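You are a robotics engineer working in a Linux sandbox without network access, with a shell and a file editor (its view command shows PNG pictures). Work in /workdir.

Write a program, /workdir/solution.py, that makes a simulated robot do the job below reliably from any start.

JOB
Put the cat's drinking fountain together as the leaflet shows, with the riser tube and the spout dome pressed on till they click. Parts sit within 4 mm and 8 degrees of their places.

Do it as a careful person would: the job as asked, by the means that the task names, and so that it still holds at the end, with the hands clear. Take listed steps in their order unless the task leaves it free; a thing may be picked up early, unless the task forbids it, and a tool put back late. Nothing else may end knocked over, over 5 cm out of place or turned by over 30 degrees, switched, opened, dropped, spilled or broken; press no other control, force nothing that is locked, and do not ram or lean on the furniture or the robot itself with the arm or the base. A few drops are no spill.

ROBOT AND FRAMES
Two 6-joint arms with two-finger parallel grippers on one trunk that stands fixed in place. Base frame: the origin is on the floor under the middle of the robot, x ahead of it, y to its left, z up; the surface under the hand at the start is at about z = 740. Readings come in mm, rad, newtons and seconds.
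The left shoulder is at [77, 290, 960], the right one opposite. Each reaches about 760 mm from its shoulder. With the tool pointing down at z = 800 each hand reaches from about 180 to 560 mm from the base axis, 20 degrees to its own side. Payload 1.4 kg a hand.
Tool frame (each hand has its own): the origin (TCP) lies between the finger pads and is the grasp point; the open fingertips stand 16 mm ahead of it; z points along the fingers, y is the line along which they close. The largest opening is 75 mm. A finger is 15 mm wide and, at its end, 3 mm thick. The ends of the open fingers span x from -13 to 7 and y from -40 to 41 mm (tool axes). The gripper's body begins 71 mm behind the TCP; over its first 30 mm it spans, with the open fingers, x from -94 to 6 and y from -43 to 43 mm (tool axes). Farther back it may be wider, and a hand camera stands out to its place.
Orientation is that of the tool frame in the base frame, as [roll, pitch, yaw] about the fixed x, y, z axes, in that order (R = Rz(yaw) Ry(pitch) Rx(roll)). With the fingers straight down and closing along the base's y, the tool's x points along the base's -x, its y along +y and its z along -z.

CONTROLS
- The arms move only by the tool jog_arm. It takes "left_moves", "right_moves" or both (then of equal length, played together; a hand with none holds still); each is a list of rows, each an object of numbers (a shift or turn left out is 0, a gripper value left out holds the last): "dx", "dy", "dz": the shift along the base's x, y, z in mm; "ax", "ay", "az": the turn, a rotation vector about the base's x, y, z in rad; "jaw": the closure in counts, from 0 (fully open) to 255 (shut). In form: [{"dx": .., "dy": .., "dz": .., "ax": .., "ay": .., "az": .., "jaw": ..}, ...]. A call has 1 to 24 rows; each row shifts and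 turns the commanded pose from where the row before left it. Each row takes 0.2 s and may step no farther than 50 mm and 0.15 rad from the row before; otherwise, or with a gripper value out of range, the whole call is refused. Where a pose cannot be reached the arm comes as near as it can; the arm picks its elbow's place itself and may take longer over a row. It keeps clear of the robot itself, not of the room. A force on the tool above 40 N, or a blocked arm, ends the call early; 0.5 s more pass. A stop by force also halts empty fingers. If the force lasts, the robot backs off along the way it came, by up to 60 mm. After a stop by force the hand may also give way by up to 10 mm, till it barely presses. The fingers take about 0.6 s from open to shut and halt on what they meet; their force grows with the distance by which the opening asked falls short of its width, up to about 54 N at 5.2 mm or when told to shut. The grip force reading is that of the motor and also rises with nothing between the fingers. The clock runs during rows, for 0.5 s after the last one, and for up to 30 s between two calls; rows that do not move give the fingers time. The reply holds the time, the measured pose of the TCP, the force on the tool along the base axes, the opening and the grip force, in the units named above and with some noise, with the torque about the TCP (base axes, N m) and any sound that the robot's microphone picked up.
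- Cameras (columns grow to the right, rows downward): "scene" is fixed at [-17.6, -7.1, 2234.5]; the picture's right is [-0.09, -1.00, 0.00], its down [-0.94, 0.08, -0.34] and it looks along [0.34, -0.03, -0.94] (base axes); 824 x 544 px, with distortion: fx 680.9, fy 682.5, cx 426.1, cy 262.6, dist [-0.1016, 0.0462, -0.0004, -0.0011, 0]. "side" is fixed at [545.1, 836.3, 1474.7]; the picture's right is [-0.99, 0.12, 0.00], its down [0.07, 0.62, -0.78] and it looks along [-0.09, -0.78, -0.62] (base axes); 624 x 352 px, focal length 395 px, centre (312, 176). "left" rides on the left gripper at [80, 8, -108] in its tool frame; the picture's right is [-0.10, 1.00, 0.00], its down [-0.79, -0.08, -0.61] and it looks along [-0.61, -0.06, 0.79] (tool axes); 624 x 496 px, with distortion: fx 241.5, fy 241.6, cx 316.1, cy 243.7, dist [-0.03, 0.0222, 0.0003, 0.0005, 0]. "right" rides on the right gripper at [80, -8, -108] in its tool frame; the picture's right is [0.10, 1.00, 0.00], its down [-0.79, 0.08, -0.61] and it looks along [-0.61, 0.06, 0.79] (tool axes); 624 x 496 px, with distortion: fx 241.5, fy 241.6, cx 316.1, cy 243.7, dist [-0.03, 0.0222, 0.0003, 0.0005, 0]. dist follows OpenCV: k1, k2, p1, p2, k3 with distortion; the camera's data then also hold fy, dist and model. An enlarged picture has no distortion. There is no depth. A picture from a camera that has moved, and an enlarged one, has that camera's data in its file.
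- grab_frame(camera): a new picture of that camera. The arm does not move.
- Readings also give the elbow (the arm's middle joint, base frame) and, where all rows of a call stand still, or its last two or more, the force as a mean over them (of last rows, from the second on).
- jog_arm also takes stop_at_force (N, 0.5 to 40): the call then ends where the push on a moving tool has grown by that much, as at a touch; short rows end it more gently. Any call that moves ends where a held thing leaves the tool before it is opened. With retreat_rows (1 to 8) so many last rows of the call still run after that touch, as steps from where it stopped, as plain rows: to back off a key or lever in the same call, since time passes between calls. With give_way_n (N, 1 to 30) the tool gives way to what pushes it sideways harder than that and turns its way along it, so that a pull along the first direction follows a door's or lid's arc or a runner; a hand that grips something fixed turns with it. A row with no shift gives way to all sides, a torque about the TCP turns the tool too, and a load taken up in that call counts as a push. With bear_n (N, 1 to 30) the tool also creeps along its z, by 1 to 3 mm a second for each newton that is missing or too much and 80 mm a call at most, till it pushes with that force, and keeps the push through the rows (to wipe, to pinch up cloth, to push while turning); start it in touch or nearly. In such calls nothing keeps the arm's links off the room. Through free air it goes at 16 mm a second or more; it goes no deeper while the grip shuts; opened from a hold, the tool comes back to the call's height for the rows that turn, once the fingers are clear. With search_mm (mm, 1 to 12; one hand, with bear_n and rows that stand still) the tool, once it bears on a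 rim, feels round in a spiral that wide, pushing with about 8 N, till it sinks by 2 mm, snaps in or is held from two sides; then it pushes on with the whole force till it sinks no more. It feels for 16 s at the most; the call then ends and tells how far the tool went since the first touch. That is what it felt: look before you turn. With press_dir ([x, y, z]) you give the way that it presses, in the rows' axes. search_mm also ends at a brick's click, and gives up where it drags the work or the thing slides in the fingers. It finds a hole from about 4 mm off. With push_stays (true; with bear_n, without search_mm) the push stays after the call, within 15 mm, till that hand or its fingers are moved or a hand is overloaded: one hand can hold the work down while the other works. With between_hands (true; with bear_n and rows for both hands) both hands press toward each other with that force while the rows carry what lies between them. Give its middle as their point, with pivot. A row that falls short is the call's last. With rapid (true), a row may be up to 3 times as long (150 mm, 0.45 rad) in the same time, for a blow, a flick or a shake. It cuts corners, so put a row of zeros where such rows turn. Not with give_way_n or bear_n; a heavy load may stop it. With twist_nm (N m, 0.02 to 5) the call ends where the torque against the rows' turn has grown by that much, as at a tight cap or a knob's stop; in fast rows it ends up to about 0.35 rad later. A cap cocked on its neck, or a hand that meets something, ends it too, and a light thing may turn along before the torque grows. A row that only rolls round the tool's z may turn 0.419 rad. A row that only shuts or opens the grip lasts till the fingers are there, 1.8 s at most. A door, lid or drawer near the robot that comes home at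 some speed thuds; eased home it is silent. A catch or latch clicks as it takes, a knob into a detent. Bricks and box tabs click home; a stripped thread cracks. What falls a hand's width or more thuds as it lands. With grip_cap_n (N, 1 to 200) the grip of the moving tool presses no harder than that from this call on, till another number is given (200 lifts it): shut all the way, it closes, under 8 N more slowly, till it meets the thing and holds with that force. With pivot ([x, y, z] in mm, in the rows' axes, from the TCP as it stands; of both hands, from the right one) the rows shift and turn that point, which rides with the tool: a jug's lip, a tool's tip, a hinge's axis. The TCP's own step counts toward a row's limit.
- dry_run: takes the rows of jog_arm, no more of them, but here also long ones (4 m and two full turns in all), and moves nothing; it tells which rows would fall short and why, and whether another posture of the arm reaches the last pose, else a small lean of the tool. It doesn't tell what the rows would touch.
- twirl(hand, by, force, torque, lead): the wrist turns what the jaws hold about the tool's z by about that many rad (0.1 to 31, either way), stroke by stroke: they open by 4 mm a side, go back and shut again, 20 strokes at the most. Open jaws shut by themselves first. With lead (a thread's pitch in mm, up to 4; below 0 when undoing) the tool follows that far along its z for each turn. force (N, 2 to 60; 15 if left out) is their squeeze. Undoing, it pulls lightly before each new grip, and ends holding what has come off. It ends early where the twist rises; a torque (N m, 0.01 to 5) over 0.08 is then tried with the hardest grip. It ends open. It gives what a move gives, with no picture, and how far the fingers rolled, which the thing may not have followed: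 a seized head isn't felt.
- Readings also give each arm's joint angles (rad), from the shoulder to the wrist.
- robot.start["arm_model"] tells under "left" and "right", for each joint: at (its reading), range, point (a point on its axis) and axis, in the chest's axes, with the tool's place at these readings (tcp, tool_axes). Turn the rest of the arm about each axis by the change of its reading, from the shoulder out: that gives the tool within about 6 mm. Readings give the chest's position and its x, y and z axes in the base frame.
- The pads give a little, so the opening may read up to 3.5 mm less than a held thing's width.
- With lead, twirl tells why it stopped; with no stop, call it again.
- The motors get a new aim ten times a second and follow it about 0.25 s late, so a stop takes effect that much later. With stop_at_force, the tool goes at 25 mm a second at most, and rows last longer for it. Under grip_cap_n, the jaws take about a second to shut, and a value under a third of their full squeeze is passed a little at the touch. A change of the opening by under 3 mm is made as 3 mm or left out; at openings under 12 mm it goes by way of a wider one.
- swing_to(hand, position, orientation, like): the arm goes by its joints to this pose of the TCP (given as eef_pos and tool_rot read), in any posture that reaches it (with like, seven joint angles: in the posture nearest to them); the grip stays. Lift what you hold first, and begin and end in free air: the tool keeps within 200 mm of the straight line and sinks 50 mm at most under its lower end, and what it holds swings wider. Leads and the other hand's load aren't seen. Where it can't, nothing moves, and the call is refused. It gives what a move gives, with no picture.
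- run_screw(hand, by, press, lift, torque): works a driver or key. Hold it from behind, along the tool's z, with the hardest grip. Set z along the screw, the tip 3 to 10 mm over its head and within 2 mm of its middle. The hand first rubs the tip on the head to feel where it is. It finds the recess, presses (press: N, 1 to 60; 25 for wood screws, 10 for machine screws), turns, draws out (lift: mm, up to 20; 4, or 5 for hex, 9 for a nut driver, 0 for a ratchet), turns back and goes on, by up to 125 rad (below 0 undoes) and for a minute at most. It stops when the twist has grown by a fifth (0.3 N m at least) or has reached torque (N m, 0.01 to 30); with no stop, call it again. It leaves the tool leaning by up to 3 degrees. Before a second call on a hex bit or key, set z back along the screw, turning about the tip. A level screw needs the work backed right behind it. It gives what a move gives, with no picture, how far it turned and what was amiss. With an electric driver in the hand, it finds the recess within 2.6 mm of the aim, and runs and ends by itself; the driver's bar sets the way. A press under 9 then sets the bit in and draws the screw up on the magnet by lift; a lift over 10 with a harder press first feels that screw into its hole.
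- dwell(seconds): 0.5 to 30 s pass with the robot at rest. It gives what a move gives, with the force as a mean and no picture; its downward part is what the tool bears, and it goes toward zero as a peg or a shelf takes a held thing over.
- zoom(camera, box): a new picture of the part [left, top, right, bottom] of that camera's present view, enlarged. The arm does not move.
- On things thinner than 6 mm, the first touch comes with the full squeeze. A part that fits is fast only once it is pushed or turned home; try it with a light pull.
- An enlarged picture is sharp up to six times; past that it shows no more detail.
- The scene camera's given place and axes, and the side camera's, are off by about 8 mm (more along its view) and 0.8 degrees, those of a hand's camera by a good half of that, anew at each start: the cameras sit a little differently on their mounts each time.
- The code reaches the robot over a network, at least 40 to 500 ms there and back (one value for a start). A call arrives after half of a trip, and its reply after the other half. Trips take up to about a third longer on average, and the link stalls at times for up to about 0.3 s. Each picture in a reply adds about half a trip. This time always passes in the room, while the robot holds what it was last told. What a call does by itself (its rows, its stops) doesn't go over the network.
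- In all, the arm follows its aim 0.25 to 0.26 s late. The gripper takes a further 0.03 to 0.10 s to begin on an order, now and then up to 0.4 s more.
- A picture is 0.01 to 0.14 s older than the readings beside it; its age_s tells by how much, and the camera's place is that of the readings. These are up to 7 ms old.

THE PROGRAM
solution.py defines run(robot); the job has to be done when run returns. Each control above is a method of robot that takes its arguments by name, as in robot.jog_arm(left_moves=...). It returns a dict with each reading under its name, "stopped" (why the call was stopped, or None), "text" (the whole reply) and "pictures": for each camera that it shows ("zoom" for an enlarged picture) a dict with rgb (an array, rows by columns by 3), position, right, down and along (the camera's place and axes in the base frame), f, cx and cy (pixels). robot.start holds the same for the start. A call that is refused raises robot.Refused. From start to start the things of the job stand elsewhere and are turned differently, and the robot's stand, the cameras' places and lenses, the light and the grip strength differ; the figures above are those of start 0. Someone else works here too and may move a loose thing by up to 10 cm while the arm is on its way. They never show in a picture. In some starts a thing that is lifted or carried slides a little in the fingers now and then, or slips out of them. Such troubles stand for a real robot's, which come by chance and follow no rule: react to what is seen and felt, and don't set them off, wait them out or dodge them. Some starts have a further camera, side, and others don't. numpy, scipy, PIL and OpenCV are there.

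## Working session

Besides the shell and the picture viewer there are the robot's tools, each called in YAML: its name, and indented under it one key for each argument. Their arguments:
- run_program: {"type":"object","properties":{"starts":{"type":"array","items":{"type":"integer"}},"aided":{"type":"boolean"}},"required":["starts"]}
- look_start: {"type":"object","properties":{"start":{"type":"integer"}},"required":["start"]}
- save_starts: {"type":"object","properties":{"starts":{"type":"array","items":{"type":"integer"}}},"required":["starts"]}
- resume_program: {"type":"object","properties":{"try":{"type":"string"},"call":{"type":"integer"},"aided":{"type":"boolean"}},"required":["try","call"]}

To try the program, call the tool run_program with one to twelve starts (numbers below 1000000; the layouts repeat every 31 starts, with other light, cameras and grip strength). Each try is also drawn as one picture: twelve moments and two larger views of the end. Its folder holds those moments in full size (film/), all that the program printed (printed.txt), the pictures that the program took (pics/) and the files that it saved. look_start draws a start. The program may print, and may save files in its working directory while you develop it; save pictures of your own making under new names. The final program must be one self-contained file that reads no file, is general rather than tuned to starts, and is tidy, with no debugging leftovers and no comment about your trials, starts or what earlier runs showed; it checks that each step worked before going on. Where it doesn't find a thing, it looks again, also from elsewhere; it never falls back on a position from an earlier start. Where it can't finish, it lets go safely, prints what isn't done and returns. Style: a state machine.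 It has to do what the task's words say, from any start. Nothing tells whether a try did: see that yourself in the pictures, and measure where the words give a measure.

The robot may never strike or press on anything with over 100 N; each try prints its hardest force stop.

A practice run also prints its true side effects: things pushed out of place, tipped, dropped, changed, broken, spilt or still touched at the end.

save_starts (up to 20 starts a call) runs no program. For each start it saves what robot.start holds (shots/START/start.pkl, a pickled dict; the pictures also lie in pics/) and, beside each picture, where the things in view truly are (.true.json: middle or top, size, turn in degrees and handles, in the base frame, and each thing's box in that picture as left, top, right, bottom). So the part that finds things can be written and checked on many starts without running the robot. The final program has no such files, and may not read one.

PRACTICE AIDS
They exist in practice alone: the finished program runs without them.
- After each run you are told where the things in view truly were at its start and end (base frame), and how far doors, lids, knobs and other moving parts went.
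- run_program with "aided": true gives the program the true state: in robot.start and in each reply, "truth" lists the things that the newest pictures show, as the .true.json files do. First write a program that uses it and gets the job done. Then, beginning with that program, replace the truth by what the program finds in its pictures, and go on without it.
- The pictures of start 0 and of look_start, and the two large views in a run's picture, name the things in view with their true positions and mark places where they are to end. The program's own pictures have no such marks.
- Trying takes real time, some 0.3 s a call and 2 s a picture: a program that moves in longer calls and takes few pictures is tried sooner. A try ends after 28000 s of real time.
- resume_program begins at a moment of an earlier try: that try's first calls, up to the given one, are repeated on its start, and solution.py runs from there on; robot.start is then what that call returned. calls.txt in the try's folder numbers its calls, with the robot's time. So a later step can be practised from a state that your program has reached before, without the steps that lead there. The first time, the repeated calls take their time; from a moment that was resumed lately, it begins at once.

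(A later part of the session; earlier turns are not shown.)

```bash
cd /workdir; cat dev/p6_world.py dev/p8_find.py
```

```text
# ---------------------------------------------------------------- what is known of the room

SIDES = ('left', 'right')
FRAMES = (*SIDES, 'left drift', 'right drift', 'left camera', 'right camera', 'scene camera', 'fingers', *SHAPES)
JOINT_OFFSET, JOINT_DRIFT = rad([1.5, 1, 1, 2, 2.2, 2.2]), 0.002
FIT_FLOOR = spread(0.12, 0.12)


def skew(v):
    return np.array([[0, -v[2], v[1]], [v[2], 0, -v[0]], [-v[1], v[0], 0]])


class World:
    """A Kalman filter over the joints' errors and all poses. A frame's pose is kept in its parent's
    axes: a loose part's in the room's (parent None), a held part's in the tool's, a fitted part's
    in the tank's."""

    def __init__(self, robot):
        self.robot = robot
        self.arms = {side: Arm(robot, side) for side in SIDES}
        self.slot = {name: slice(6 * k, 6 * k + 6) for k, name in enumerate(FRAMES)}
        self.cov = np.zeros((6 * len(FRAMES),) * 2)
        self.parent, self.local = dict.fromkeys(SIDES), {}
        self.shapes, self.table = dict(SHAPES), np.array([(350.0, -100), (350, 100), (500, 0)])
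        self.fitted = []  # the parts that are in their places
        self.last_seen = {}  # the poses of things that have gone missing
        self.refuted = collections.defaultdict(list)  # the places where a thing only seemed to be
        self.votes = {}  # for things whose turn is in doubt: what speaks for each further right angle
        self.failures = []  # (side, tool pose) where something went wrong
        for side, arm in self.arms.items():
            self.loosen(side, np.diag(JOINT_OFFSET ** 2))
            self.loosen(side + ' drift', np.eye(6) * JOINT_DRIFT ** 2)
            self.settle(side, arm.pose, spread(8, 8))
            self.put(side + ' camera', side, arm.mount, spread(4.5, 0.5))
        self.put('scene camera', None, camera_pose(robot.start['pictures']['scene']), spread(10, 0.8))

    def things(self):
        """The things whose places are known."""
        return [name for name in SHAPES if name in self.local and (self.parent[name] != 'tank' or 'tank' in self.local)]

    def contents(self, parent):
        return [name for name in SHAPES if name in self.local and self.parent[name] == parent]

    def pose(self, name):
        if name is None:
            return np.eye(4)
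        if name in self.arms:
            return self.arms[name].pose
        return self.pose(self.parent[name]) @ self.local[name]

    def put(self, name, parent, local, cov):
        self.parent[name], self.local[name] = parent, local
        self.votes.pop(name, None)
        self.cov[self.slot[name]] = self.cov[:, self.slot[name]] = 0
        self.loosen(name, cov)

    def hand_over(self, name, parent, cov):
        """Gives a thing another parent, where it is; it may move by cov as it changes over."""
        change = np.eye(len(self.cov))
        change[self.slot[name]] = np.kron(np.eye(2), self.pose(parent)[:3, :3].T) @ self.relative(name, parent)[0]
        self.cov = change @ self.cov @ change.T
        self.parent[name], self.local[name] = parent, inv(self.pose(parent)) @ self.pose(name)
        self.loosen(name, cov)

    def loosen(self, name, cov):
        self.cov[self.slot[name], self.slot[name]] += cov

    def forget(self, name):
        if name in self.things():
            self.last_seen[name] = self.pose(name)
        self.local.pop(name, None)

    def refute(self, name):
        self.refuted[name].append(self.local.pop(name)[:2, 3])

    def whole(self, name):
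        """A thing's shape with all that is in it."""
        shape = SHAPES[name]
        for part in self.contents(name):
            shape = shape.joined(SHAPES[part], self.local[part])
        return shape

    def mark_table(self):
        """Where things have stood, there is table."""
        for name in self.contents(None):
            footprint = apply(self.pose(name), underside(SHAPES[name].corners, 999))
            self.table = np.concatenate([self.table, footprint[:, :2]])

    def slopes(self, name, point):
        """How a frame moves at this point of the room with each number of the state."""
        slopes = np.zeros((6, len(self.cov)))
        while name not in (None, *SIDES):
            axes, lever = self.pose(self.parent[name])[:3, :3], point - self.pose(name)[:3, 3]
            slopes[:, self.slot[name]] = np.block([[axes, -skew(lever) @ axes], [0 * axes, axes]])
            name = self.parent[name]
        if name in SIDES:
            arm = self.arms[name]
            joints = arm.slopes(apply(inv(arm.pose), point), arm.q)
            slopes[:, self.slot[name]] = slopes[:, self.slot[name + ' drift']] = joints
        return slopes

    def relative(self, name, other):
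        """The slopes and the covariance of a frame's pose as seen from another."""
        point = self.pose(name)[:3, 3]
        slopes = self.slopes(name, point) - self.slopes(other, point)
        return slopes, slopes @ self.cov @ slopes.T + spread(0.02, 0.01)

    def learn(self, name, camera, fit):
        """Takes in a fit that was made with this filter's pose and covariance as its prior."""
        pull = (fit.info + np.linalg.inv(self.relative(name, camera)[1])) @ between(self.pose(name), fit.pose)
        damp = np.linalg.inv(np.eye(6) + fit.info @ FIT_FLOOR)
        self.update(name, camera, damp @ fit.info, damp @ pull)

    def settle(self, name, pose, cov):
        """Takes in that a thing rests at a pose, as its parent sees it, give or take cov."""
        info = np.linalg.inv(cov)
        self.update(name, self.parent[name], info, info @ between(self.pose(name), pose))

    def update(self, name, other, info, pull):
        slopes, cov = self.relative(name, other)
        gain = self.cov @ slopes.T @ np.linalg.inv(np.eye(6) + info @ cov)
        step = gain @ pull
        self.cov -= gain @ info @ slopes @ self.cov
        self.cov = (self.cov + self.cov.T) / 2
        for side, arm in self.arms.items():
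            arm.offset += step[self.slot[side]]
            arm.drift += step[self.slot[side + ' drift']]
        for frame in self.local:
            self.local[frame] = nudge(self.local[frame], step[self.slot[frame]])

    def age(self, side):
        """As an arm travels, the drift of its joints gives way to a new one."""
        arm, name = self.arms[side], side + ' drift'
        kept, arm.travel = np.exp(-arm.travel / 0.2), 0.0
        arm.drift *= kept
        self.cov[self.slot[name]] *= kept
        self.cov[:, self.slot[name]] *= kept
        self.loosen(name, np.eye(6) * (1 - kept ** 2) * JOINT_DRIFT ** 2)

    # ------------------------------------------------------------ pictures

    def pixels(self, source, points):
        """Where points of the room show in the plain picture of 'left', 'right' or 'scene'."""
        lens = self.robot.start['pictures'][source]
        seen = apply(inv(self.pose(source + ' camera')), points)
        rays = np.clip(seen[:, :2] / np.maximum(seen[:, 2:], 1), -1.5, 1.5)
        square = (rays ** 2).sum(1, keepdims=True)
        bend = lens.get('dist', (0, 0))
        return rays * (1 + bend[0] * square + bend[1] * square ** 2) * lens['f'] + (lens['cx'], lens['cy'])

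    def view(self, source, points, margin):
        """An enlarged picture of these points and margin mm around them."""
        lens = self.robot.start['pictures'][source]
        size = np.array(lens['rgb'].shape[1::-1])
        pixels = self.pixels(source, points)
        border = margin * lens['f'] / norm(points - self.pose(source + ' camera')[:3, 3]).min()
        low, high = np.clip(pixels.min(0) - border, 0, size), np.clip(pixels.max(0) + border, 0, size)
        half = size / 2 * max(((high - low) / size).max(), 1 / 6)
        middle = np.clip((low + high) / 2, half, size - half)
        box = np.r_[middle - half, middle + half].round().astype(int).tolist()
        picture = self.robot.zoom(camera=source, box=box)['pictures']['zoom']
        if source in self.arms:
            arm = self.arms[source]
            arm.set_reading(camera_pose(picture) @ inv(arm.mount))
            self.age(source)
        return View(picture, self.pose(source + ' camera'))

    def corners(self, names):
        return np.concatenate([apply(self.pose(name), SHAPES[name].corners) for name in names])

    def screen(self, name, points, view):
        """The triangles that may hide a thing that lies within these points."""
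        pixels = view.project(points)
        low, high = pixels.min(0) - 40, pixels.max(0) + 40
        faces = [TRUNK, *(arm.faces() for arm in self.arms.values())]
        for other in self.things():
            pixels = view.project(self.corners([other]))
            if other != name and (pixels.max(0) > low).all() and (pixels.min(0) < high).all():
                faces.append(apply(self.pose(other), self.shapes[other].faces))
        return np.concatenate(faces)

    def measure(self, name, source, view):
        """Fits a thing in a view, and learns from the fit if it is a good one. A poor fit is tried
        again as if the thing had been nudged."""
        camera = source + ' camera'
        view.pose = self.pose(camera)
        screen = self.screen(name, self.corners([name]), view)

        def attempt(spin=0.0):
            pose = self.pose(name) @ turn('z', spin)
            return locate(view, self.shapes[name], pose, self.relative(name, camera)[1], screen)

        fit = attempt()
        if name in self.votes and fit.share > 0.4:
            fit = self.vote(name, [fit] + [attempt(k * np.pi / 2) for k in range(1, len(self.votes[name]))])
        if fit.match < 0.58 and fit.share > (0.45 if self.parent[name] else 0.2) and name not in self.fitted:
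            before = self.cov.copy()
            self.loosen(name, spread(7, 7) if self.parent[name] else standing_doubt(name, self.pose(name), 10, 8))
            other = attempt()
            if other.match > max(fit.match + 0.1, 0.45):
                fit = other
            else:
                self.cov = before
        if fit.is_good:
            self.learn(name, camera, fit)
        return fit

    def vote(self, name, fits):
        """Turns a thing by as many right angles as its fits so far speak for, and gives that fit."""
        votes = self.votes[name] + fits[0].share * np.array([fit.match for fit in fits])
        best = votes.argmax()
        self.local[name] = self.local[name] @ turn('z', best * np.pi / 2)
        self.votes[name] = np.roll(votes, -best)
        if votes[best] - np.sort(votes)[-2] > 0.2:
            del self.votes[name]
        return fits[best]

    def look(self, source, names, framed, margin=5.0):
        """Takes a picture of the framed things, and fits the named ones. Gives the fits by name."""
        if source in self.arms:
            self.age(source)
        doubt = max(np.trace(self.relative(name, source + ' camera')[1][:3, :3]) for name in framed)
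        view = self.view(source, self.corners(framed), margin + 2 * np.sqrt(doubt))
        return {name: self.measure(name, source, view) for name in names
                if name in framed or view.contains(view.project(self.corners([name]))).any()}

    def calibrate(self, side):
        """Finds how the hand's camera sits, from where the fingers show. Gives the match."""
        arm, camera = self.arms[side], side + ' camera'
        shape = Shape(finger_solids(arm.opening), (), (-0.6, -0.3, -0.1), 2.0)
        shape.shade[:] = 0
        view = self.view(side, apply(arm.pose, shape.corners[shape.corners[:, 2] > -45]), 12)
        self.put('fingers', side, np.eye(4), spread(0.05, 0.05))
        fit = locate(view, shape, arm.pose, self.relative('fingers', camera)[1], apply(arm.pose, HAND_BODY))
        if fit.match > 0.35:
            self.learn('fingers', camera, fit)
        return fit.match



# ---------------------------------------------------------------- finding things

# Colours against the table's: log red / green, log blue / green, log brightness; then their spreads.
# Things are sought in this order.
COLOURS = {
    'cover': (-1.0, 0.33, 0.0, 0.3, 0.15, 0.7), 'foam': (-0.08, -0.65, 0.2, 0.12, 0.25, 0.7),
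    'dome': (-0.66, 0.68, -0.05, 0.2, 0.17, 0.7), 'riser': (-0.6, 0.65, -0.2, 0.2, 0.17, 0.7),
    'tank': (-0.23, 0.33, 0.35, 0.07, 0.11, 0.6), 'deck': (-0.31, 0.41, 0.33, 0.06, 0.09, 0.35),
    'plate': (-0.22, 0.31, 0.06, 0.06, 0.09, 0.3), 'filter': (-0.24, 0.37, 0.1, 0.09, 0.13, 0.9),
    'stand': (-0.26, 0.41, 0.14, 0.07, 0.1, 0.35), 'pump': (-0.23, 0.37, -0.7, 0.1, 0.14, 0.5),
}
COLOURFUL = ('cover', 'foam', 'dome', 'riser')
WOOD = (0, 0, 0, 0.12, 0.17, 0.8)
CELL = 4.0
AREA = np.stack(np.meshgrid(np.arange(160, 960, CELL), np.arange(-640, 720, CELL), indexing='ij'), -1)

Finding = collections.namedtuple('Finding', 'worth pose cov view')


def free_doubt(name, pose, mm, degrees):
    """A covariance of a thing's pose. A round thing's turn about its axis is nothing to learn."""
    cov = spread(mm, degrees)
    across = np.eye(3) - 0.999 * (name in ROUND_PARTS) * np.outer(pose[:3, 2], pose[:3, 2])
    cov[3:, 3:] = across @ cov[3:, 3:] @ across
    return cov


def standing_doubt(name, pose, mm, degrees):
    """The covariance of a thing that rests on the table."""
    if name in ROUND_PARTS and lean_of(pose) < 0.1:
        return free_doubt(name, pose, (mm, mm, 4), 0.5)
    tilt = 2 if name == 'dome' else 0.3
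    return free_doubt(name, pose, (mm, mm, 0.5), (tilt, tilt, degrees))


def colours_of(view):
    logs = np.log(view.level(0) + 4)
    return np.dstack([logs[..., 0] - logs[..., 1], logs[..., 2] - logs[..., 1], logs.mean(2)])


def silhouette(view, faces):
    """A mask of the pixels that these triangles cover."""
    mask = np.zeros(view.rgb.shape[:2], np.uint8)
    faces = faces[apply(inv(view.pose), faces)[..., 2].min(1) > 20]
    for corners in view.project(faces).round().astype(np.int32):
        cv2.fillConvexPoly(mask, corners, 1)
    return mask > 0


def grown(mask, pixels):
    return cv2.dilate(mask.astype(np.uint8), np.ones((2 * pixels + 1,) * 2)) > 0


def area_at(z):
    return np.dstack([AREA, np.full(AREA.shape[:2], z)])


def settled(view, shape, rest, pose, level):
    """The pose that looks like the given one and rests on that level."""
    middle = shape.corners.mean(0)
    standing = flat(0, 0, level, yaw_of(pose @ inv(rest))) @ rest
    there = view.on_level(view.project(apply(pose, middle)), apply(standing, middle)[2])
    return shift(*there - apply(standing, middle)) @ standing


def largest_first(names):
    return sorted(names, key=lambda name: -SHAPES[name].length.sum())


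class Search:
    """One picture of the table, in which things are sought by colour and then by outline."""

    def __init__(self, world, source):
        self.world, self.source, self.camera = world, source, source + ' camera'
        self.view = world.view(source, area_at(TABLE)[::20, ::20].reshape(-1, 3), 0)
        for name in largest_first(world.things()):
            if source in SIDES and name not in FIXTURES:
                world.measure(name, source, self.view)
        self.view.pose = world.pose(self.camera)
        pixels = self.view.project(area_at(TABLE)[25:115:2, 60:270:2]).reshape(-1, 2)
        columns, rows = pixels[self.view.contains(pixels)].astype(int).T
        colours = colours_of(self.view)
        colours = colours[rows, columns] if len(rows) > 200 else colours.reshape(-1, 3)
        warmth = colours[:, 0] - colours[:, 1]
        warm = np.percentile(warmth, 85)
        self.table = np.median(colours[warmth >= warm - 0.25 * abs(warm)], 0)

    def likeness(self, view, colour):
        mean, width = np.split(np.float32(colour), 2)
        return np.exp(-0.5 * (((colours_of(view) - self.table - mean) / width) ** 2).sum(2))

    def looks_like(self, view, name):
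        """How well each pixel's colour suits a thing, or one that is in it."""
        return np.max([self.likeness(view, COLOURS[member]) for member in (name, *self.world.contents(name))], 0)

    def covered(self, names, with_robot):
        """A mask of the pixels that these things take up."""
        faces = [apply(self.world.pose(name), SHAPES[name].faces) for name in names]
        faces += [TRUNK, *(arm.faces() for arm in self.world.arms.values())] * with_robot
        return grown(silhouette(self.view, np.concatenate([np.zeros((0, 3, 3)), *faces])), 3)

    def find_leaflet(self):
        """The leaflet is as pale as the wall: it is put where it covers most print and least else."""
        world, view = self.world, self.view
        is_open, is_wood = ~self.covered(world.things(), True), self.likeness(view, WOOD) > 0.5
        ink = cv2.morphologyEx(colours_of(view)[..., 2], cv2.MORPH_BLACKHAT, np.ones((5, 5))) > 0.07
        is_print = cv2.blur(np.float32(ink & is_open & ~grown(is_wood, 2)), (21, 21)) > 0.03
        evidence = np.float32(is_open * np.where(is_print & ~is_wood, 1, -1))
        across, up = np.meshgrid(np.linspace(-227, 227, 14), np.linspace(-17, 317, 11))
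        on_face = ((np.abs(across) < 210) & (np.abs(up - 150) < 150)).ravel()
        points = apply(LEAFLET_FACE, np.c_[across.ravel(), 0 * up.ravel(), up.ravel()])
        poses = np.array([flat(x, y, TABLE, rad(yaw)) for x in range(640, 960, 12) for y in range(-400, 500, 12)
                          for yaw in range(-110, -69, 5)])
        pixels = view.project(carried(poses, points)).astype(np.float32)
        seen = cv2.remap(evidence, pixels[..., 0], pixels[..., 1], cv2.INTER_LINEAR)
        face = seen[:, on_face].mean(1)
        best = (face - 0.7 * seen[:, ~on_face].mean(1)).argmax()
        if face[best] > 0.55:
            world.put('leaflet', None, poses[best], standing_doubt('leaflet', poses[best], 20, 6))
            world.measure('leaflet', self.source, view)
        return face[best] > 0.55

    def spots(self, name):
        """The points over the table where a patch of the thing's colour and size shows best."""
        world, view, size = self.world, self.view, np.ptp(SHAPES[name].corners, axis=0)
        is_plain, is_lost = name not in COLOURFUL, name in world.last_seen
        like, wood = self.looks_like(view, name), self.likeness(view, WOOD)
        alike = [other for other in world.things()
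                 if other in (*COLOURFUL, 'leaflet') or is_plain and not (is_lost and other == 'tank')]
        like[self.covered(alike, is_plain)] = 0
        points = area_at(TABLE + size[2] / 2)
        pixels = view.project(points).astype(np.float32)
        like, wood = (cv2.remap(image, pixels[..., 0], pixels[..., 1], cv2.INTER_LINEAR) for image in (like, wood))
        inner, outer = (int(side / CELL) | 1 for side in (0.8 * size[:2].min(), norm(size[:2]) + 0.7 * size[2] + 20))
        score = cv2.blur(like, (inner, inner)) - cv2.blur(like, (outer, outer))
        if is_lost:
            score *= 1 / (1 + (norm(AREA - world.last_seen[name][:2, 3]) / 200) ** 2)
        elif is_plain:
            score *= np.minimum(cv2.blur(wood, (outer, outer)) / 0.4, 1)
        crests = np.argwhere(score >= cv2.dilate(score, np.ones((inner + 4, inner + 4))))
        crests = crests[np.argsort(-score[tuple(crests.T)])[:4]]
        return [points[i, j] for i, j in crests if score[i, j] > max(0.3 * score.max(), 0.03)]

    def levels(self, name, spot):
        """The heights on which a thing may lie that shows at this spot: a lost one may be in the tank."""
        world, levels = self.world, [TABLE]
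        if name in world.last_seen and 'tank' in world.local:
            for height in (40, 80):
                there = self.view.on_level(self.view.project(spot), spot[2] + height)
                if np.abs(apply(inv(world.pose('tank')), there)[:2]).max() < 100:
                    levels.append(TABLE + height)
        return levels

    def trials(self, name, shape, view, spot, screen):
        """The (rest, level, pose) in which the thing's outline suits the view best near a spot."""
        found, reach = [], 14 + 0.14 * np.ptp(shape.corners, axis=0).max()
        rests = RESTS[name] + (FALLS[name] if name in self.world.last_seen else [])
        for rest, level in itertools.product(rests, self.levels(name, spot)):
            turns = 360 // symmetry(name, rest)
            there = view.on_level(view.project(spot), spot[2] + level - TABLE)
            for yaw in range(0, turns, 15 if turns < 20 else 9):
                found += [(score, rest, level, pose) for score, pose in
                          slide(view, shape, flat(*there[:2], level, rad(yaw)) @ rest, reach, screen)]
        return [item[1:] for item in sorted(found, key=lambda item: -item[0])[:6 + 2 * len(rests)]]

    def identify(self, name, view, spot):
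        """The best finding of a thing near a spot, of all the ways it may rest and be turned."""
        world, shape, last = self.world, self.world.whole(name), self.world.last_seen.get(name)
        screen = world.screen(name, spot + 1.6 * (shape.corners - shape.corners.mean(0)), view)
        like, wood = self.looks_like(view, name), self.likeness(view, WOOD)
        backdrop = wood if name not in COLOURFUL and len(self.levels(name, spot)) == 1 else 1 - like
        best = Finding(0.0, None, None, view)
        for rest, level, pose in self.trials(name, shape, view, spot, screen):
            play = free_doubt(name, pose, *((8, (2, 2, 6)) if last is None else (12, 9)))
            fit = refine(view, shape, settled(view, shape, rest, pose, level), play, screen)
            inside = silhouette(view, apply(fit.pose, shape.faces))
            round_it = grown(inside, 7) & ~grown(inside, 2)
            signs = [fit.share / 0.6, like[inside].sum() / (0.3 * inside.sum() + 1),
                     (wood[inside] < 0.5).sum() / (0.9 * inside.sum() + 1),
                     backdrop[round_it].sum() / (0.35 * round_it.sum() + 1)]
            worth = fit.match * np.minimum(signs, 1).prod()
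            if last is not None:
                worth *= 1 - 0.04 * norm(between(last, fit.pose)[3:])
            if worth > best.worth:
                pose = settled(view, shape, rest, fit.pose, TABLE)
                off = between(pose, fit.pose)
                if last is None or norm(off[:3]) < 15 and norm(off[3:]) < rad(7):
                    best = Finding(worth, pose, standing_doubt(name, pose, 30, 10), view)
                else:
                    best = Finding(worth, fit.pose, free_doubt(name, fit.pose, 25, 10), view)
        return best

    def find(self, name):
        """Seeks a thing in enlarged pictures of the likeliest spots, and enters it if it is there."""
        world, best = self.world, Finding(0.45, None, None, None)
        self.view.pose = world.pose(self.camera)
        if name == 'leaflet':
            return self.find_leaflet()
        for spot in self.spots(name):
            if self.source == 'scene' and any(norm(spot[:2] - place) < 45 for place in world.refuted[name]):
                continue
            view = world.view(self.source, spot[None], 0.55 * norm(np.ptp(SHAPES[name].corners, axis=0)) + 25)
            best = max(best, self.identify(name, view, spot), key=lambda finding: finding.worth)
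            if best.worth > 0.66:
                break
        if best.pose is None:
            return False
        world.put(name, None, best.pose, best.cov)
        if name not in (*ROUND_PARTS, 'stand') and not world.contents(name):
            world.votes[name] = 0.03 * np.eye(4 // SYMMETRY[name])[0]
        for member in (name, *world.contents(name)):
            world.measure(member, self.source, best.view)
        return True
```

```bash
cd /workdir; cat dev/h.py dev/dbg2.py dev/dbg3.py; cat dev/sum.sh; cat /tmp/patch.py; cat dev/ck.py; cat dev/ov.py
```

```text
exec(open('/workdir/dev/dbg.py').read().replace('__file__',"'/workdir/dev/dbg.py'"))
def rpose(r,h):
    T=shift(*r[h+'_eef_pos']);T[:3,:3]=Rotation.from_euler('xyz',r[h+'_tool_rot']).as_matrix();return T
"""Dev harness: logging of looks with overlays."""
import time
LOG=open('log.txt','w') if os.path.exists('../../dev') else sys.stdout
def log(*a):
    print(*a,file=LOG);LOG.flush()
def fmt(v): return np.array2string(np.r_[v[:3],deg(v[3:])],precision=1,floatmode='fixed',separator=' ')
TRUTH={}
class Spy:
    def __init__(s,robot): s._r=robot;s.start=robot.start;s.Refused=robot.Refused;s.n=0;s.take(robot.start);s.t=0
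    def take(s,r):
        for t in r.get('truth') or []:
            k=SHORT.get(t['name'],t['name']);o=TRUTH.get(k)
            if o and o['foot_top_z'][0]<750 and t['foot_top_z'][0]<750 and (norm(np.subtract(o['centre'],t['centre']))>4 or abs(o['yaw']-t['yaw'])>4): log('  !! TRUTH moved',k,o['centre'],o['yaw'],'->',t['centre'],t['yaw'],'#%d'%s.n)
            TRUTH[k]=t
        s.t=r.get('time',0) or getattr(s,'t',0)
    def __getattr__(s,k):
        f=getattr(s._r,k)
        def g(**kw):
            s.n+=1;r=f(**kw);s.take(r)
            if k=='jog_arm':
                tx=r['text'];extra=[l for l in tx.split('\n') if not re.match(r'^(time|left_|right_|chest)',l)]
                o={a:b for a,b in kw.items() if not a.endswith('moves')}
                h='left' if 'left_moves' in kw else 'right'
                extra=[l for l in extra if 'joints allow' not in l]
                if o or extra or r['stopped'] or re.search('heard',tx) or ('jaw' in kw[h+'_moves'][0] and kw[h+'_moves'][0]['jaw']==255): log('  #%d'%s.n,h,o,'F',r[h+'_wrist_force'],'op',r[h+'_opening'],r[h+'_finger_force'],'|',' '.join(extra)[:400])
            return r
        return g
import re
_measure=World.measure
def measure(self,name,source,view):
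    view.pose=self.pose(source+' camera');prior=self.pose(name);sd=np.sqrt(np.diag(self.relative(name,source+' camera')[1]))
    scr=self.screen(name,self.corners([name]),view);t0=time.time();cam=view.pose
    fit=_measure(self,name,source,view)
    n=getattr(self.robot,'n',0)
    if fit.share>0.1: log('  #%d see %s %s m=%.2f sh=%.2f d=%s sd=%s %.1fs'%(n,source,name,fit.match,fit.share,fmt(between(prior,fit.pose)),fmt(sd),time.time()-t0))
    view.pose=cam
    view.dbg=overlay(view,[(self.shapes[name],fit.pose)],scr,getattr(view,'dbg',None))
    os.makedirs('ov',exist_ok=True);Image.fromarray(view.dbg).save('ov/%03d.jpg'%n,quality=88)
    pickle.dump((name,source,cam,prior,self.relative(name,source+' camera')[1],sd,scr.astype(np.float32),fit.pose,view.focal,view.centre),open('ov/%03d_%s.pkl'%(n,name),'wb'))
    return fit
World.measure=measure
"""Dev harness: state log, checkpoints, truth-based survey."""
def cmp_truth(w,name):
    t=TRUTH.get(name)
    if t is None or name not in w.local: return ''
    T=w.pose(name);return 'true c=%s yaw=%s tilt=%s z=%s | est %s yaw %.1f lean %.1f'%(t['centre'],t['yaw'],t.get('tilt'),t['foot_top_z'],T[:3,3].round(1),deg(yaw_of(T)),deg(lean_of(T)))
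def truth_survey(self):
    w=self.world
    if self.missing() and w.last_seen:
        self.park(self.arms.values());w.robot.grab_frame(camera='scene')
    for k in self.missing():
        t=TRUTH.get(k)
        if t is None: continue
        if t.get('tilt',0)>8 and k!='leaflet': return 'finish'
        w.put(k,None,tpose(t),spread((3,3,.3),(.2,.2,.01 if k in('riser','dome') else 2)))
    return 'inspect'
def wrap_state(name):
    f=getattr(Job,name)
    def g(self):
        r=self.world.robot;self.world.robot=None
        for a in self.arms.values(): a.robot=None
        keep={s:a.reply for s,a in self.arms.items()}
        for a in self.arms.values(): a.reply={k:v for k,v in a.reply.items() if k!='pictures'}
        os.makedirs('ck',exist_ok=True)
        def plain(o): return {k:(tuple(v) if k=='leg' and v is not None else v) for k,v in o.__dict__.items() if k not in('world','arms','arm','robot','shapes')}
        pickle.dump((name,r.n,plain(self),plain(self.world),{s:plain(a) for s,a in self.arms.items()},self.arm and self.arm.side,dict(TRUTH)),open('ck/%04d_%s.pkl'%(r.n,name),'wb'))
        self.world.robot=r
        for a in self.arms.values(): a.robot=r
        log('== #%d t=%.0f real=%.0f %s %s'%(r.n,r.t,time.time()-T0,name,self.name), cmp_truth(self.world,self.name) if name in('carry','choose','press','release','take','recover','accept') else '')
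        if name=='choose' and getattr(self,'_was','')=='inspect':
            for k in self.world.things(): log('  KNOW',k,cmp_truth(self.world,k) or self.world.pose(k)[:3,3],self.world.votes.get(k,''))
        self._was=name
        if STOP and STOP(self,name): return None
        try: return f(self)
        except (Setback,r.Refused) as e: log('!! setback',e);raise
    setattr(Job,name,g)
def wrap_arm(name):
    f=getattr(Arm,name)
    def g(self,target,*a,**k):
        pt=(0,0,0)
        b=self.miss(target,pt) if name in('lower','move') else None
        n0=self.robot.n;r=f(self,target,*a,**k)
        log('  #%d %s %s'%(self.robot.n,name,self.side[0]),'' if b is None else '%s -> %s'%(fmt(b),fmt(self.miss(target,pt))),'F',self.force,'calls',self.robot.n-n0,r or '')
        return r
    setattr(Arm,name,g)
for _n in('move','trace','press','wriggle'): wrap_arm(_n)
_hp=Job.has_passed
def has_passed(self,h):
    h0=self.height();r=_hp(self,h);t=TRUTH.get(self.name)
    log('  PASS',self.name,h,r,'height %.1f -> %.1f'%(h0,self.height()),fmt(between(self.seat(),self.world.pose(self.name))),t and (t['foot_top_z'],t['tilt']));return r
Job.has_passed=has_passed
_sl=Job.slants
def slants(self):
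    r=_sl(self);log('  slants',[(c.round(1).tolist(),k) for c,k in r]);return r
Job.slants=slants
T0=time.time();STOP=None
STATES=[n for n in ('prepare','survey','approach','choose','plan','take','carry','set_down','fit','press','release','check','recover','find','finish','inspect','thread','settle','line_up','accept','put_away')]
def start_job(robot,ck=None,aided=False,stop=None):
    global STOP;STOP=stop
    if aided: Job.survey=truth_survey
    for n in STATES:
        if hasattr(Job,n): wrap_state(n)
    spy=Spy(robot)
    if ck is None:
        pickle.dump(robot.start,open('start.pkl','wb'))
        job=Job(spy);state='prepare'
    else:
        spy.start=pickle.load(open(os.path.dirname(ck)+'/../start.pkl','rb'));pickle.dump(spy.start,open('start.pkl','wb'))
        job=Job(spy);state,spy.n,j,w,arms,side,tr=pickle.load(open(ck,'rb'));TRUTH.update(tr)
        job.__dict__.update(j);job.world.__dict__.update(w)
        job.fitted=job.world.fitted
        if job.leg: job.leg=Leg(*job.leg)
        for s in arms: job.arms[s].__dict__.update(arms[s])
        job.arm=job.arms.get(side)
    try: job.run(state)
    except Exception:
        import traceback;log(traceback.format_exc());print(traceback.format_exc()[-600:])
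    log('== end #%d t=%.0f real=%.0f'%(spy.n,spy.t,time.time()-T0),job.fitted)
    print('end',spy.n,'calls',job.fitted)

_command=Arm.command
JL=open('joints.txt','w') if os.path.exists('../../dev') else sys.stdout
def command(self,path,**k):
    q0=self.q.copy();r=_command(self,path,**k);f=lambda v:np.array2string(v*1000,precision=0,floatmode='fixed',separator=' ').replace('.','')
    print('#%d'%self.robot.n,self.side[0],sys._getframe(1).f_code.co_name,len(path),'lead',f(path[-1]-q0),'moved',f(self.q-q0),'lag',f(path[-1]-self.q),'sag',f(self.sag),'F',self.force,'op',self.opening,file=JL);JL.flush()
    return r
Arm.command=command

_identify=Search.identify
def identify(self,name,view,spot):
    t0=time.time();r=_identify(self,name,view,spot);n=getattr(self.world.robot,'n',0)
    log('  #%d IDENT %s %s spot %s worth %.2f'%(n,self.source,name,spot.round(0),r.worth),'' if r.pose is None else '%s yaw %.0f lean %.0f'%(r.pose[:3,3].round(0),deg(yaw_of(r.pose)),deg(lean_of(r.pose))),'%.1fs'%(time.time()-t0))
    os.makedirs('ov',exist_ok=True)
    Image.fromarray(view.rgb if r.pose is None else overlay(view,[(self.world.whole(name),r.pose)])).save('ov/id%03d_%s.jpeg'%(n,name),quality=85)
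    return r
Search.identify=identify
_vote=World.vote
def vote(self,name,fits):
    log('  VOTE',name,np.array([f.match for f in fits]),'sh %.2f'%fits[0].share);return _vote(self,name,fits)
World.vote=vote
#!/bin/bash
# short summary of a run's log
for d in /workdir/runs/$1*; do echo "## $d"; grep -E '^!!|PASS|^== .* (choose|finish|recover)|^== end|Error|  !! TRUTH moved|heard|stopped|File' $d/log.txt | grep -v 'TRUTH moved tank' | cut -c1-${2:-170}; done
def sub(f,a,b,n=1):
    p='/workdir/dev/'+f;s=open(p).read()
    assert s.count(a)>=1,(f,a[:60],'missing')
    assert s.count(a)==n,(f,a[:60],s.count(a))
    open(p,'w').write(s.replace(a,b))
exec(open('/workdir/dev/h.py').read())
class Fake:
    class Refused(Exception): pass
def load(pat):
    ck=sorted(glob.glob('/workdir/runs/'+pat))[0];r=Fake();r.start=pickle.load(open(os.path.dirname(ck)+'/../start.pkl','rb'))
    job=Job(r);state,n,j,w,arms,side,tr=pickle.load(open(ck,'rb'))
    job.__dict__.update(j);job.world.__dict__.update(w);job.fitted=job.world.fitted
    if job.leg: job.leg=Leg(*job.leg)
    for s in arms: job.arms[s].__dict__.update(arms[s])
    job.arm=job.arms.get(side);return job,tr
import sys,glob
from PIL import Image,ImageDraw
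items=[]
for a in sys.argv[1:]:
    if '_' in a and not a.endswith('g'): run=glob.glob('/workdir/runs/%s'%a)[0];continue
    if a.isdigit():
        fs=sorted(glob.glob(run+'/ov/*.jpg'),key=lambda f:abs(int(f.split('/')[-1][:-4])-int(a)));items.append(fs[0])
    else: items.append(glob.glob(run+'/'+a)[0])
cols=min(3,len(items)) if len(items)!=4 else 2;rows=(len(items)+cols-1)//cols
w,h=(624,496) if cols<3 else (480,382)
W=Image.new('RGB',(cols*w,rows*h))
for k,f in enumerate(items):
    im=Image.open(f);im.thumbnail((w,h));ImageDraw.Draw(im).text((4,4),'/'.join(f.split('/')[3::2]),fill=(255,255,0));W.paste(im,((k%cols)*w,(k//cols)*h))
W.save('/tmp/m.png')
```

```bash
cd /workdir; cat dev/p1_geom.py dev/p4_fit.py; grep -n "def \|^class " dev/p2_shape.py; cat dev/dbg.py | head -40
```

```text
import collections
import contextlib
import copy
import itertools

import cv2
import numpy as np
from scipy.spatial import ConvexHull
from scipy.spatial.transform import Rotation

# ---------------------------------------------------------------- poses (4 x 4 matrices, mm)


def turn(axis, angle):
    """The pose that turns by angle (rad) about the axis 'x', 'y' or 'z'."""
    pose = np.eye(4)
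    i, j = {'x': (1, 2), 'y': (2, 0), 'z': (0, 1)}[axis]
    pose[i, i] = pose[j, j] = np.cos(angle)
    pose[j, i] = np.sin(angle)
    pose[i, j] = -np.sin(angle)
    return pose


def shift(x=0.0, y=0.0, z=0.0):
    pose = np.eye(4)
    pose[:3, 3] = x, y, z
    return pose


def flat(x, y, z, yaw):
    return shift(x, y, z) @ turn('z', yaw)


def inv(pose):
    out = np.eye(4)
    out[:3, :3] = pose[:3, :3].T
    out[:3, 3] = -pose[:3, :3].T @ pose[:3, 3]
    return out


def apply(pose, points):
    return np.asarray(points, float) @ pose[:3, :3].T + pose[:3, 3]


def nudge(pose, step):
    """Shifts a pose by step[:3] and turns it about its own origin by step[3:], in outer axes."""
    out = pose.copy()
    out[:3, :3] = cv2.Rodrigues(np.asarray(step[3:], float))[0] @ pose[:3, :3]
    out[:3, 3] += step[:3]
    return out


def between(start, end):
    """The step that nudges start to end."""
    spin = Rotation.from_matrix(end[:3, :3] @ start[:3, :3].T).as_rotvec()
    return np.r_[end[:3, 3] - start[:3, 3], spin]


def yaw_of(pose):
    return np.arctan2(pose[1, 0] - pose[0, 1], pose[0, 0] + pose[1, 1])


def lean_of(pose):
    return np.arccos(np.clip(pose[2, 2], -1, 1))


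def wrap(angle, period=2 * np.pi):
    return (angle + period / 2) % period - period / 2


def norm(vectors, axis=-1):
    return np.linalg.norm(vectors, axis=axis)


rad = np.radians
deg = np.degrees

# ---------------------------------------------------------------- fitting shapes to pictures

EDGE_BIAS = 0.03  # mm: the error of a shape's edges that no number of points averages out


class View:
    """A picture without distortion, and the pose of its camera."""

    def __init__(self, picture, pose=None):
        self.rgb = np.ascontiguousarray(picture['rgb'])
        self.focal = float(picture['f'])
        self.centre = np.array([picture['cx'], picture['cy']], float) - 0.5
        self.size = np.array(self.rgb.shape[1::-1])
        if picture.get('dist') is not None:
            lens = np.array([[self.focal, 0, self.centre[0]],
                             [0, picture.get('fy', self.focal), self.centre[1]], [0, 0, 1]])
            ideal = lens.copy()
            ideal[1, 1] = self.focal
            self.rgb = cv2.undistort(self.rgb, lens, np.array(picture['dist'], float), None, ideal)
        self.pose = camera_pose(picture) if pose is None else pose
        self.levels = [cv2.GaussianBlur(self.rgb.astype(np.float32), (0, 0), 0.6)]
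        self.maps = {}

    @property
    def eye(self):
        return self.pose[:3, 3]

    def level(self, k):
        while len(self.levels) <= k:
            self.levels.append(cv2.pyrDown(self.levels[-1]))
        return self.levels[k]

    def project(self, points):
        seen = apply(inv(self.pose), points)
        return seen[..., :2] / np.maximum(seen[..., 2:], 1.0) * self.focal + self.centre

    def on_level(self, pixels, z):
        """Where the rays through these pixels meet the level plane at height z."""
        pixels = np.asarray(pixels, float)
        rays = np.concatenate([(pixels - self.centre) / self.focal, np.ones_like(pixels[..., :1])], -1)
        rays = rays @ self.pose[:3, :3].T
        return self.eye + rays * (z - self.eye[2]) / np.minimum(rays[..., 2:], -1e-3)

    def contains(self, pixels, margin=3):
        return ((pixels > margin) & (pixels < self.size - 1 - margin)).all(-1)

    def sample(self, pixels, level=0):
        pixels = (pixels / 2 ** level).astype(np.float32)
        return cv2.remap(self.level(level), pixels[..., 0], pixels[..., 1], cv2.INTER_LINEAR,
                         borderMode=cv2.BORDER_REPLICATE)


def camera_pose(picture):
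    pose = shift(*picture['position'])
    axes = np.array([picture['right'], picture['down'], picture['along']], float).T
    pose[:3, :3] = Rotation.from_matrix(axes).as_matrix()
    return pose


class Edges:
    """The edge points of a shape that show in a view, with the triangles of screen in the way."""

    def __init__(self, view, shape, pose, screen=None, most=700):
        index, outline, side = shape.edges_seen(apply(inv(pose), view.eye))
        world = apply(pose, shape.points[index])
        keep = view.contains(view.project(world))
        if screen is not None:
            keep[keep] = ~hidden(screen, view.eye, world[keep], 0.6)
        self.share = shape.length[index[keep]].sum() / max(shape.length[index].sum(), 1e-6)
        keep = np.flatnonzero(keep)
        if len(keep) > most:
            keep = keep[np.linspace(0, len(keep) - 1, most).astype(int)]
        self.view, self.index, self.outline = view, index[keep], outline[keep]
        self.points = shape.points[self.index]
        self.along = shape.along[self.index] * -side[keep, None]
        self.tint = np.where(self.outline[:, None], shape.tint[self.index], np.float32(1 / 3))
        self.weight = np.minimum(shape.length[self.index] / 2.5, 1)

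    def place(self, pose):
        """Pixels of the points, and the unit normals of their edges, toward the lighter side."""
        pixels = self.view.project(apply(pose, self.points))
        ahead = self.view.project(apply(pose, self.points + 0.1 * self.along)) - pixels
        ahead /= np.maximum(norm(ahead), 1e-9)[:, None]
        return pixels, np.c_[-ahead[:, 1], ahead[:, 0]]

    def contrast(self, pixels, normals, level, reach):
        """The colour step across each edge, at offsets of -reach to reach pixels of that level."""
        across = np.arange(-reach - 1, reach + 2)[None, :, None] * normals[:, None] * 2 ** level
        along = np.c_[normals[:, 1], -normals[:, 0]][:, None] * 1.5 * 2 ** level
        line = sum(self.view.sample(pixels[:, None] + across + k * along, level) for k in (-1, 0, 1))
        change = line[:, 2:] - line[:, :-2]
        expected = np.einsum('ijk,ik->ij', change, self.tint)
        return np.maximum(expected, 0.2 * norm(change)) / (line.mean((1, 2))[:, None] + 90)

    def slopes(self, pose, normals):
        """How far each edge moves along its normal (pixels) with a nudge of the pose."""
        world = apply(pose, self.points)
        seen = apply(inv(self.view.pose), world)
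        grad = np.c_[normals, -np.einsum('ij,ij->i', normals, seen[:, :2]) / seen[:, 2]]
        grad = (grad * (self.view.focal / seen[:, 2:])) @ self.view.pose[:3, :3].T
        return np.c_[grad, np.cross(world - pose[:3, 3], grad)]

    def nearest(self, pose, level, width):
        """For each point: its edge's normal, the offset (pixels) to the picture's edges nearby,
        and how much that offset can be trusted."""
        pixels, normals = self.place(pose)
        reach = int(np.ceil(2.5 * width)) + 1
        step = self.contrast(pixels, normals, level, reach)
        before, here, after = step[:, :-2], step[:, 1:-1], step[:, 2:]
        peak = (here >= before) & (here > after)
        offset = np.arange(1 - reach, reach) + 0.5 * (before - after) / np.minimum(before + after - 2 * here, -1e-6)
        pull = peak * salience(here) * np.exp(-0.5 * (np.clip(offset, -99, 99) / width) ** 2)
        total = pull.sum(1)
        mean = (pull * offset * peak).sum(1) / np.maximum(total, 1e-9)
        return normals, mean * 2 ** level, total / (total + 0.25) * self.weight

    def match(self, pose, level=0):
        """The share of the edges that the picture shows right where they should be."""
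        if len(self.index) < 8:
            return 0.0
        step = self.contrast(*self.place(pose), level, 4)
        near = step[:, 3:6].max(1)
        crest = near >= np.maximum(step[:, 2], step[:, 6])
        return float(np.average(salience(near) * crest, weights=self.weight))


def salience(step):
    return step ** 2 / (step ** 2 + 0.1 ** 2)


class Fit:
    """A fitted pose, how well it matches, how much of the shape showed, and its information matrix."""

    def __init__(self, pose, match=0.0, share=0.0, info=np.zeros((6, 6))):
        self.pose, self.match, self.share, self.info = pose, match, share, info
        self.is_good = match >= 0.37 and share >= 0.12


def spread(mm, degrees):
    """A covariance of a pose from standard deviations, one or three for shift and for turn."""
    return np.diag(np.r_[np.broadcast_to(mm, 3), np.broadcast_to(rad(degrees), 3)] ** 2)


def refine(view, shape, pose, cov, screen=None, prior=None, coarse=2):
    """Moves pose until the shape's edges lie on the picture's, held to the prior by cov."""
    prior = pose if prior is None else prior
    scale = view.focal / norm(apply(pose, shape.corners.mean(0)) - view.eye)
    stiff = np.linalg.inv(cov)
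    seen_from = None
    for level, width in [(k, 1.6) for k in range(coarse, -1, -1)] + [(0, 0.9)]:
        eye = apply(inv(pose), view.eye)
        if seen_from is None or norm(eye - seen_from) > 0.01 * norm(eye):
            edges, seen_from = Edges(view, shape, pose, screen, 600), eye
        if len(edges.index) < 8:
            return Fit(pose)
        for _ in range(6):
            normals, offset, trust = edges.nearest(pose, level, width)
            slopes = edges.slopes(pose, normals)
            trust = trust / ((2.0 * width * 2 ** level) ** 2 + (EDGE_BIAS * scale) ** 2 * trust.sum())
            info = slopes.T @ (slopes * trust[:, None])
            step = np.linalg.solve(info + stiff, slopes.T @ (trust * offset) - stiff @ between(prior, pose))
            pose = nudge(pose, 1.3 * step)
            if np.abs(slopes @ step).max() < 0.1 * 2 ** level:
                break
    return Fit(pose, max(edges.match(pose, k) for k in range(1 + (scale > 5))), edges.share, info)


def slide(view, shape, pose, reach, screen=None, count=1):
    """The best poses (score, pose) found by sliding the shape across the picture by up to reach mm."""
    edges = Edges(view, shape, pose, screen, 250)
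    if len(edges.index) < 8:
        return []
    scale = view.focal / apply(inv(view.pose) @ pose, edges.points.mean(0))[2]
    pixels, normals = edges.place(pose)
    size = np.ptp(pixels, axis=0).max()
    level = int(np.clip(np.ceil(np.log2(max(min(reach * scale / 25, size / 40), size / 150))), 0, 4))
    span = int(np.clip(reach * scale / 2 ** level, 2, MAP_BORDER - 2))
    bins = np.round(np.arctan2(normals[:, 1], normals[:, 0]) / np.pi * 8).astype(int) % 16
    cells = np.round(pixels / 2 ** level).astype(int) + MAP_BORDER
    score = np.zeros((2 * span + 1, 2 * span + 1), np.float32)
    for (u, v), k, tint, weight in zip(cells, bins, edges.tint.tolist(), edges.weight):
        score += weight * edge_maps(view, level, tuple(tint))[k, v - span:v + span + 1, u - span:u + span + 1]
    score /= edges.weight.sum()
    crests = np.argwhere(score >= cv2.dilate(score, np.ones((5, 5))))
    crests = crests[np.argsort(-score[tuple(crests.T)])[:count]]
    moves = (crests[:, ::-1] - span) * 2 ** level / scale @ view.pose[:3, :2].T
    return [(float(score[v, u]), shift(*move) @ pose) for (v, u), move in zip(crests, moves)]


def locate(view, shape, prior, cov, screen=None):
    """The best fit of a shape that is expected at prior, give or take cov."""
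    stiff = np.linalg.inv(cov)
    reach = 3 * np.sqrt(np.linalg.eigvalsh(cov[:3, :3])[-1])
    fits = [refine(view, shape, prior, cov, screen, prior, coarse) for coarse in (1, 2)]
    if reach > 4:
        found = slide(view, shape, prior, reach, screen, 3)
        fits += [refine(view, shape, pose, cov, screen, prior) for score, pose in found
                 if score > 0.75 * found[0][0]]

    def merit(fit):
        off = between(prior, fit.pose)
        return fit.match - 0.002 * (off @ stiff @ off)

    return max(fits, key=merit)


MAP_BORDER = 80


def edge_maps(view, level, tint):
    """For sixteen directions, how clearly the picture rises in that tint at or beside each pixel."""
    if (level, tint) not in view.maps:
        image = view.level(level)
        mixed = image @ np.float32(tint)
        gx, gy = cv2.Sobel(mixed, -1, 1, 0, scale=0.25), cv2.Sobel(mixed, -1, 0, 1, scale=0.25)
        steep = np.hypot(gx, gy) + 1e-6
        clear = salience(0.7 * steep / (cv2.blur(image.mean(2), (5, 5)) + 30))
        maps = []
        for a in np.arange(16) * np.pi / 8:
            lined = np.maximum((np.float32(np.cos(a)) * gx + np.float32(np.sin(a)) * gy) / steep, 0) ** 8
            maps.append(np.pad(cv2.GaussianBlur(clear * lined, (0, 0), 0.7), MAP_BORDER))
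        view.maps[level, tint] = np.array(maps)
    return view.maps[level, tint]


4:def loft(rings, at=(0, 0), arc=3, caps=(True, True)):
22:def skin(loops):
31:def ridge(half_x, half_y, low, high, at=(0, 0)):
35:def soft_block(half_x, half_y, high, radius):
44:def lathe(profile, at=(0, 0), caps=(False, False), arc=7):
48:def ring_mark(radius, z, at=(0, 0)):
54:def box_mark(half_x, half_y, z, at=(0, 0)):
60:def wall_mark(x, half_x, y, low, high, shade):
66:class Shape:
70:    def __init__(self, solids, marks=(), tint=(0, 0, 1), step=3.0):
103:    def squashed(self, scale):
109:    def joined(self, other, pose):
120:    def edges_seen(self, eye):
131:def hidden(faces, eye, points, slack):
import os,pickle,glob,json
from PIL import Image
D=os.path.dirname(os.path.abspath(__file__))
for _f in sorted(glob.glob(D+'/p[0-9]*.py')): exec(compile(open(_f).read(),_f,'exec'))
import sys; sys.path.insert(0,D)
from mont import mont
np.set_printoptions(precision=2,suppress=True,linewidth=170)
SHORT={'fountain tank':'tank','fountain pump':'pump','foam block':'foam','pump cover':'cover','filter deck':'deck','carbon filter':'filter','drinking plate':'plate','riser tube':'riser','spout dome':'dome','drying stand':'stand','leaflet':'leaflet'}
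def tpose(t): return flat(t['centre'][0],t['centre'][1],t['foot_top_z'][0],rad(t['yaw']))
def overlay(view,items,screen=None,img=None,k=1):
    im=view.rgb.copy() if img is None else img
    if k!=1: im=cv2.resize(im,None,fx=k,fy=k,interpolation=cv2.INTER_CUBIC)
    for n,(sh,T) in enumerate(items):
        sc=[apply(o[1],o[0].faces) for m,o in enumerate(items) if m!=n]+([screen] if screen is not None else [])
        e=Edges(view,sh,T,np.concatenate(sc) if sc else None,5000)
        for u in (e.place(T)[0]+0.5)*k-0.5: cv2.circle(im,tuple(np.round(u*16).astype(int)),14,[(255,0,255),(255,0,0),(0,255,0),(0,255,255)][n%4],-1,cv2.LINE_AA,4)
    return im
def rectify(view,T,z,hx,hy,k=5,at=(0,0),grid=10):
    X,Y=np.meshgrid(np.arange(-hx,hx,1/k)+at[0],-np.arange(-hy,hy,1/k)+at[1])
    u=view.project(apply(T,np.dstack([X,Y,np.full(X.shape,z)]))).astype(np.float32)
    im=cv2.remap(view.rgb,u[...,0],u[...,1],cv2.INTER_CUBIC)
    for gx in range(-200,201,grid):
        for gy in range(-200,201,grid):
            c=(int((gx-at[0]+hx)*k),int((hy-gy+at[1])*k));cv2.circle(im,c,2 if gx==0 or gy==0 else 1,(255,0,0),-1)
    return im
```

```bash
cd /workdir; grep -nE '^!!|PASS|^== |  !! TRUTH|heard|stopped' runs/027_start4/log.txt | cut -c1-200 | sed -n 1,90p
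```

```text
1:== #0 t=0 real=0 prepare tank 
2:== #8 t=9 real=19 survey tank 
36:== #26 t=17 real=148 inspect tank 
41:== #31 t=51 real=165 inspect tank 
43:== #33 t=59 real=173 inspect tank 
46:== #38 t=68 real=191 inspect tank 
50:== #42 t=73 real=201 inspect tank 
52:== #45 t=83 real=212 inspect tank 
55:== #47 t=86 real=218 inspect tank 
56:== #47 t=86 real=218 choose tank true c=[469.0, 126.0, 782.0] yaw=-179.0 tilt=0 z=[740.0, 825.0] | est [462.5 123.8 740.4] yaw -178.9 lean 0.2
68:== #47 t=86 real=220 plan pump 
69:== #47 t=86 real=221 approach pump 
74:== #50 t=97 real=236 take pump true c=[658.0, 232.0, 763.0] yaw=-137.0 tilt=0 z=[740.0, 786.0] | est [653.5 229.2 739.8] yaw -137.3 lean 0.2
80:  !! TRUTH moved pump [658.0, 232.0, 763.0] -137.0 -> [658.0, 230.0, 763.0] -131.0 #56
84:== #58 t=107 real=253 carry pump true c=[659.0, 229.0, 790.0] yaw=-128.0 tilt=2 z=[767.0, 814.0] | est [654.  227.9 769. ] yaw -128.2 lean 3.1
85:== #60 t=116 real=264 set_down pump 
90:  !! TRUTH moved pump [554.0, 377.0, 764.0] -31.0 -> [558.0, 380.0, 764.0] -30.0 #63
96:== #67 t=125 real=283 plan pump 
97:== #67 t=125 real=283 approach pump 
102:== #70 t=133 real=294 take pump true c=[558.0, 380.0, 763.0] yaw=-30.0 tilt=0 z=[740.0, 786.0] | est [553.8 377.4 739.9] yaw -29.7 lean 0.1
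108:  !! TRUTH moved pump [557.0, 380.0, 763.0] -29.0 -> [548.0, 376.0, 766.0] -25.0 #76
110:  !! TRUTH moved pump [548.0, 376.0, 766.0] -25.0 -> [546.0, 374.0, 763.0] -17.0 #77
112:!! setback not where expected: pump
113:== #77 t=142 real=312 recover pump true c=[546.0, 374.0, 763.0] yaw=-17.0 tilt=0 z=[740.0, 786.0] | est [550.1 378.9 775.1] yaw -29.7 lean 0.4
114:  #78 left {} F [-0.7, -0.2, -0.5] op 0.0 45.2 | stopped in row 1 (left hand): the held thing left the tool; the commanded pose is now the measured one
115:  #78 move l [  0.0   0.0 100.0   0.0   0.0   0.0] -> [-1.8 -0.2 97.6 -0.0  0.2  0.0] F [-0.7 -0.2 -0.5] calls 1 stopped in row 1 (left hand): the held thing left the tool; the commanded pose is n
116:!! setback stopped in row 1 (left hand): the held thing left the tool; the commanded pose is now the measured one
117:== #78 t=144 real=313 recover pump true c=[546.0, 374.0, 763.0] yaw=-17.0 tilt=0 z=[740.0, 786.0] | est [552.  379.  777.6] yaw -29.7 lean 0.1
119:== #81 t=150 real=320 survey pump 
128:== #85 t=155 real=337 inspect pump 
131:== #87 t=161 real=344 inspect pump 
132:== #87 t=161 real=344 choose pump true c=[546.0, 374.0, 763.0] yaw=-17.0 tilt=0 z=[740.0, 786.0] | est [541.5 371.  740.1] yaw -16.7 lean 0.1
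144:== #87 t=161 real=344 plan pump 
145:== #87 t=161 real=344 approach pump 
151:== #90 t=169 real=351 take pump true c=[546.0, 374.0, 763.0] yaw=-17.0 tilt=0 z=[740.0, 786.0] | est [541.4 371.1 740.1] yaw -16.7 lean 0.2
158:== #96 t=177 real=369 carry pump true c=[547.0, 374.0, 795.0] yaw=-17.0 tilt=1 z=[772.0, 818.0] | est [541.6 371.8 772.9] yaw -16.9 lean 0.9
159:  #98 left {} F [0.8, -0.4, 0.0] op 33.3 0.0 | heard: thud stopped in row 21 (left hand): the held thing left the tool; the commanded pose is now the measured one
160:!! setback stopped in row 21 (left hand): the held thing left the tool; the commanded pose is now the measured one
161:== #98 t=189 real=384 recover pump true c=[472.0, 100.0, 776.0] yaw=-178.0 tilt=0 z=[753.0, 799.0] | est [467.1  93.3 842.7] yaw -179.2 lean 0.5
164:== #100 t=191 real=392 put_away pump 
175:== #114 t=220 real=424 survey pump 
187:== #120 t=223 real=483 inspect pump 
190:== #122 t=250 real=493 inspect pump 
191:== #122 t=250 real=493 choose pump true c=[472.0, 100.0, 776.0] yaw=-178.0 tilt=0 z=[753.0, 799.0] | est [475.3  96.5 740.3] yaw -177.7 lean 0.1
203:== #122 t=250 real=493 plan pump 
204:== #122 t=250 real=498 choose pump true c=[472.0, 100.0, 776.0] yaw=-178.0 tilt=0 z=[753.0, 799.0] | est [475.3  96.5 740.3] yaw -177.7 lean 0.1
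205:== #122 t=250 real=500 plan pump 
206:== #122 t=250 real=505 choose pump true c=[472.0, 100.0, 776.0] yaw=-178.0 tilt=0 z=[753.0, 799.0] | est [475.3  96.5 740.3] yaw -177.7 lean 0.1
207:== #122 t=250 real=508 plan pump 
208:== #122 t=250 real=514 choose pump true c=[472.0, 100.0, 776.0] yaw=-178.0 tilt=0 z=[753.0, 799.0] | est [475.3  96.5 740.3] yaw -177.7 lean 0.1
209:== #122 t=250 real=517 plan pump 
210:== #122 t=250 real=525 finish pump 
211:== end #123 t=278 real=542 []
```

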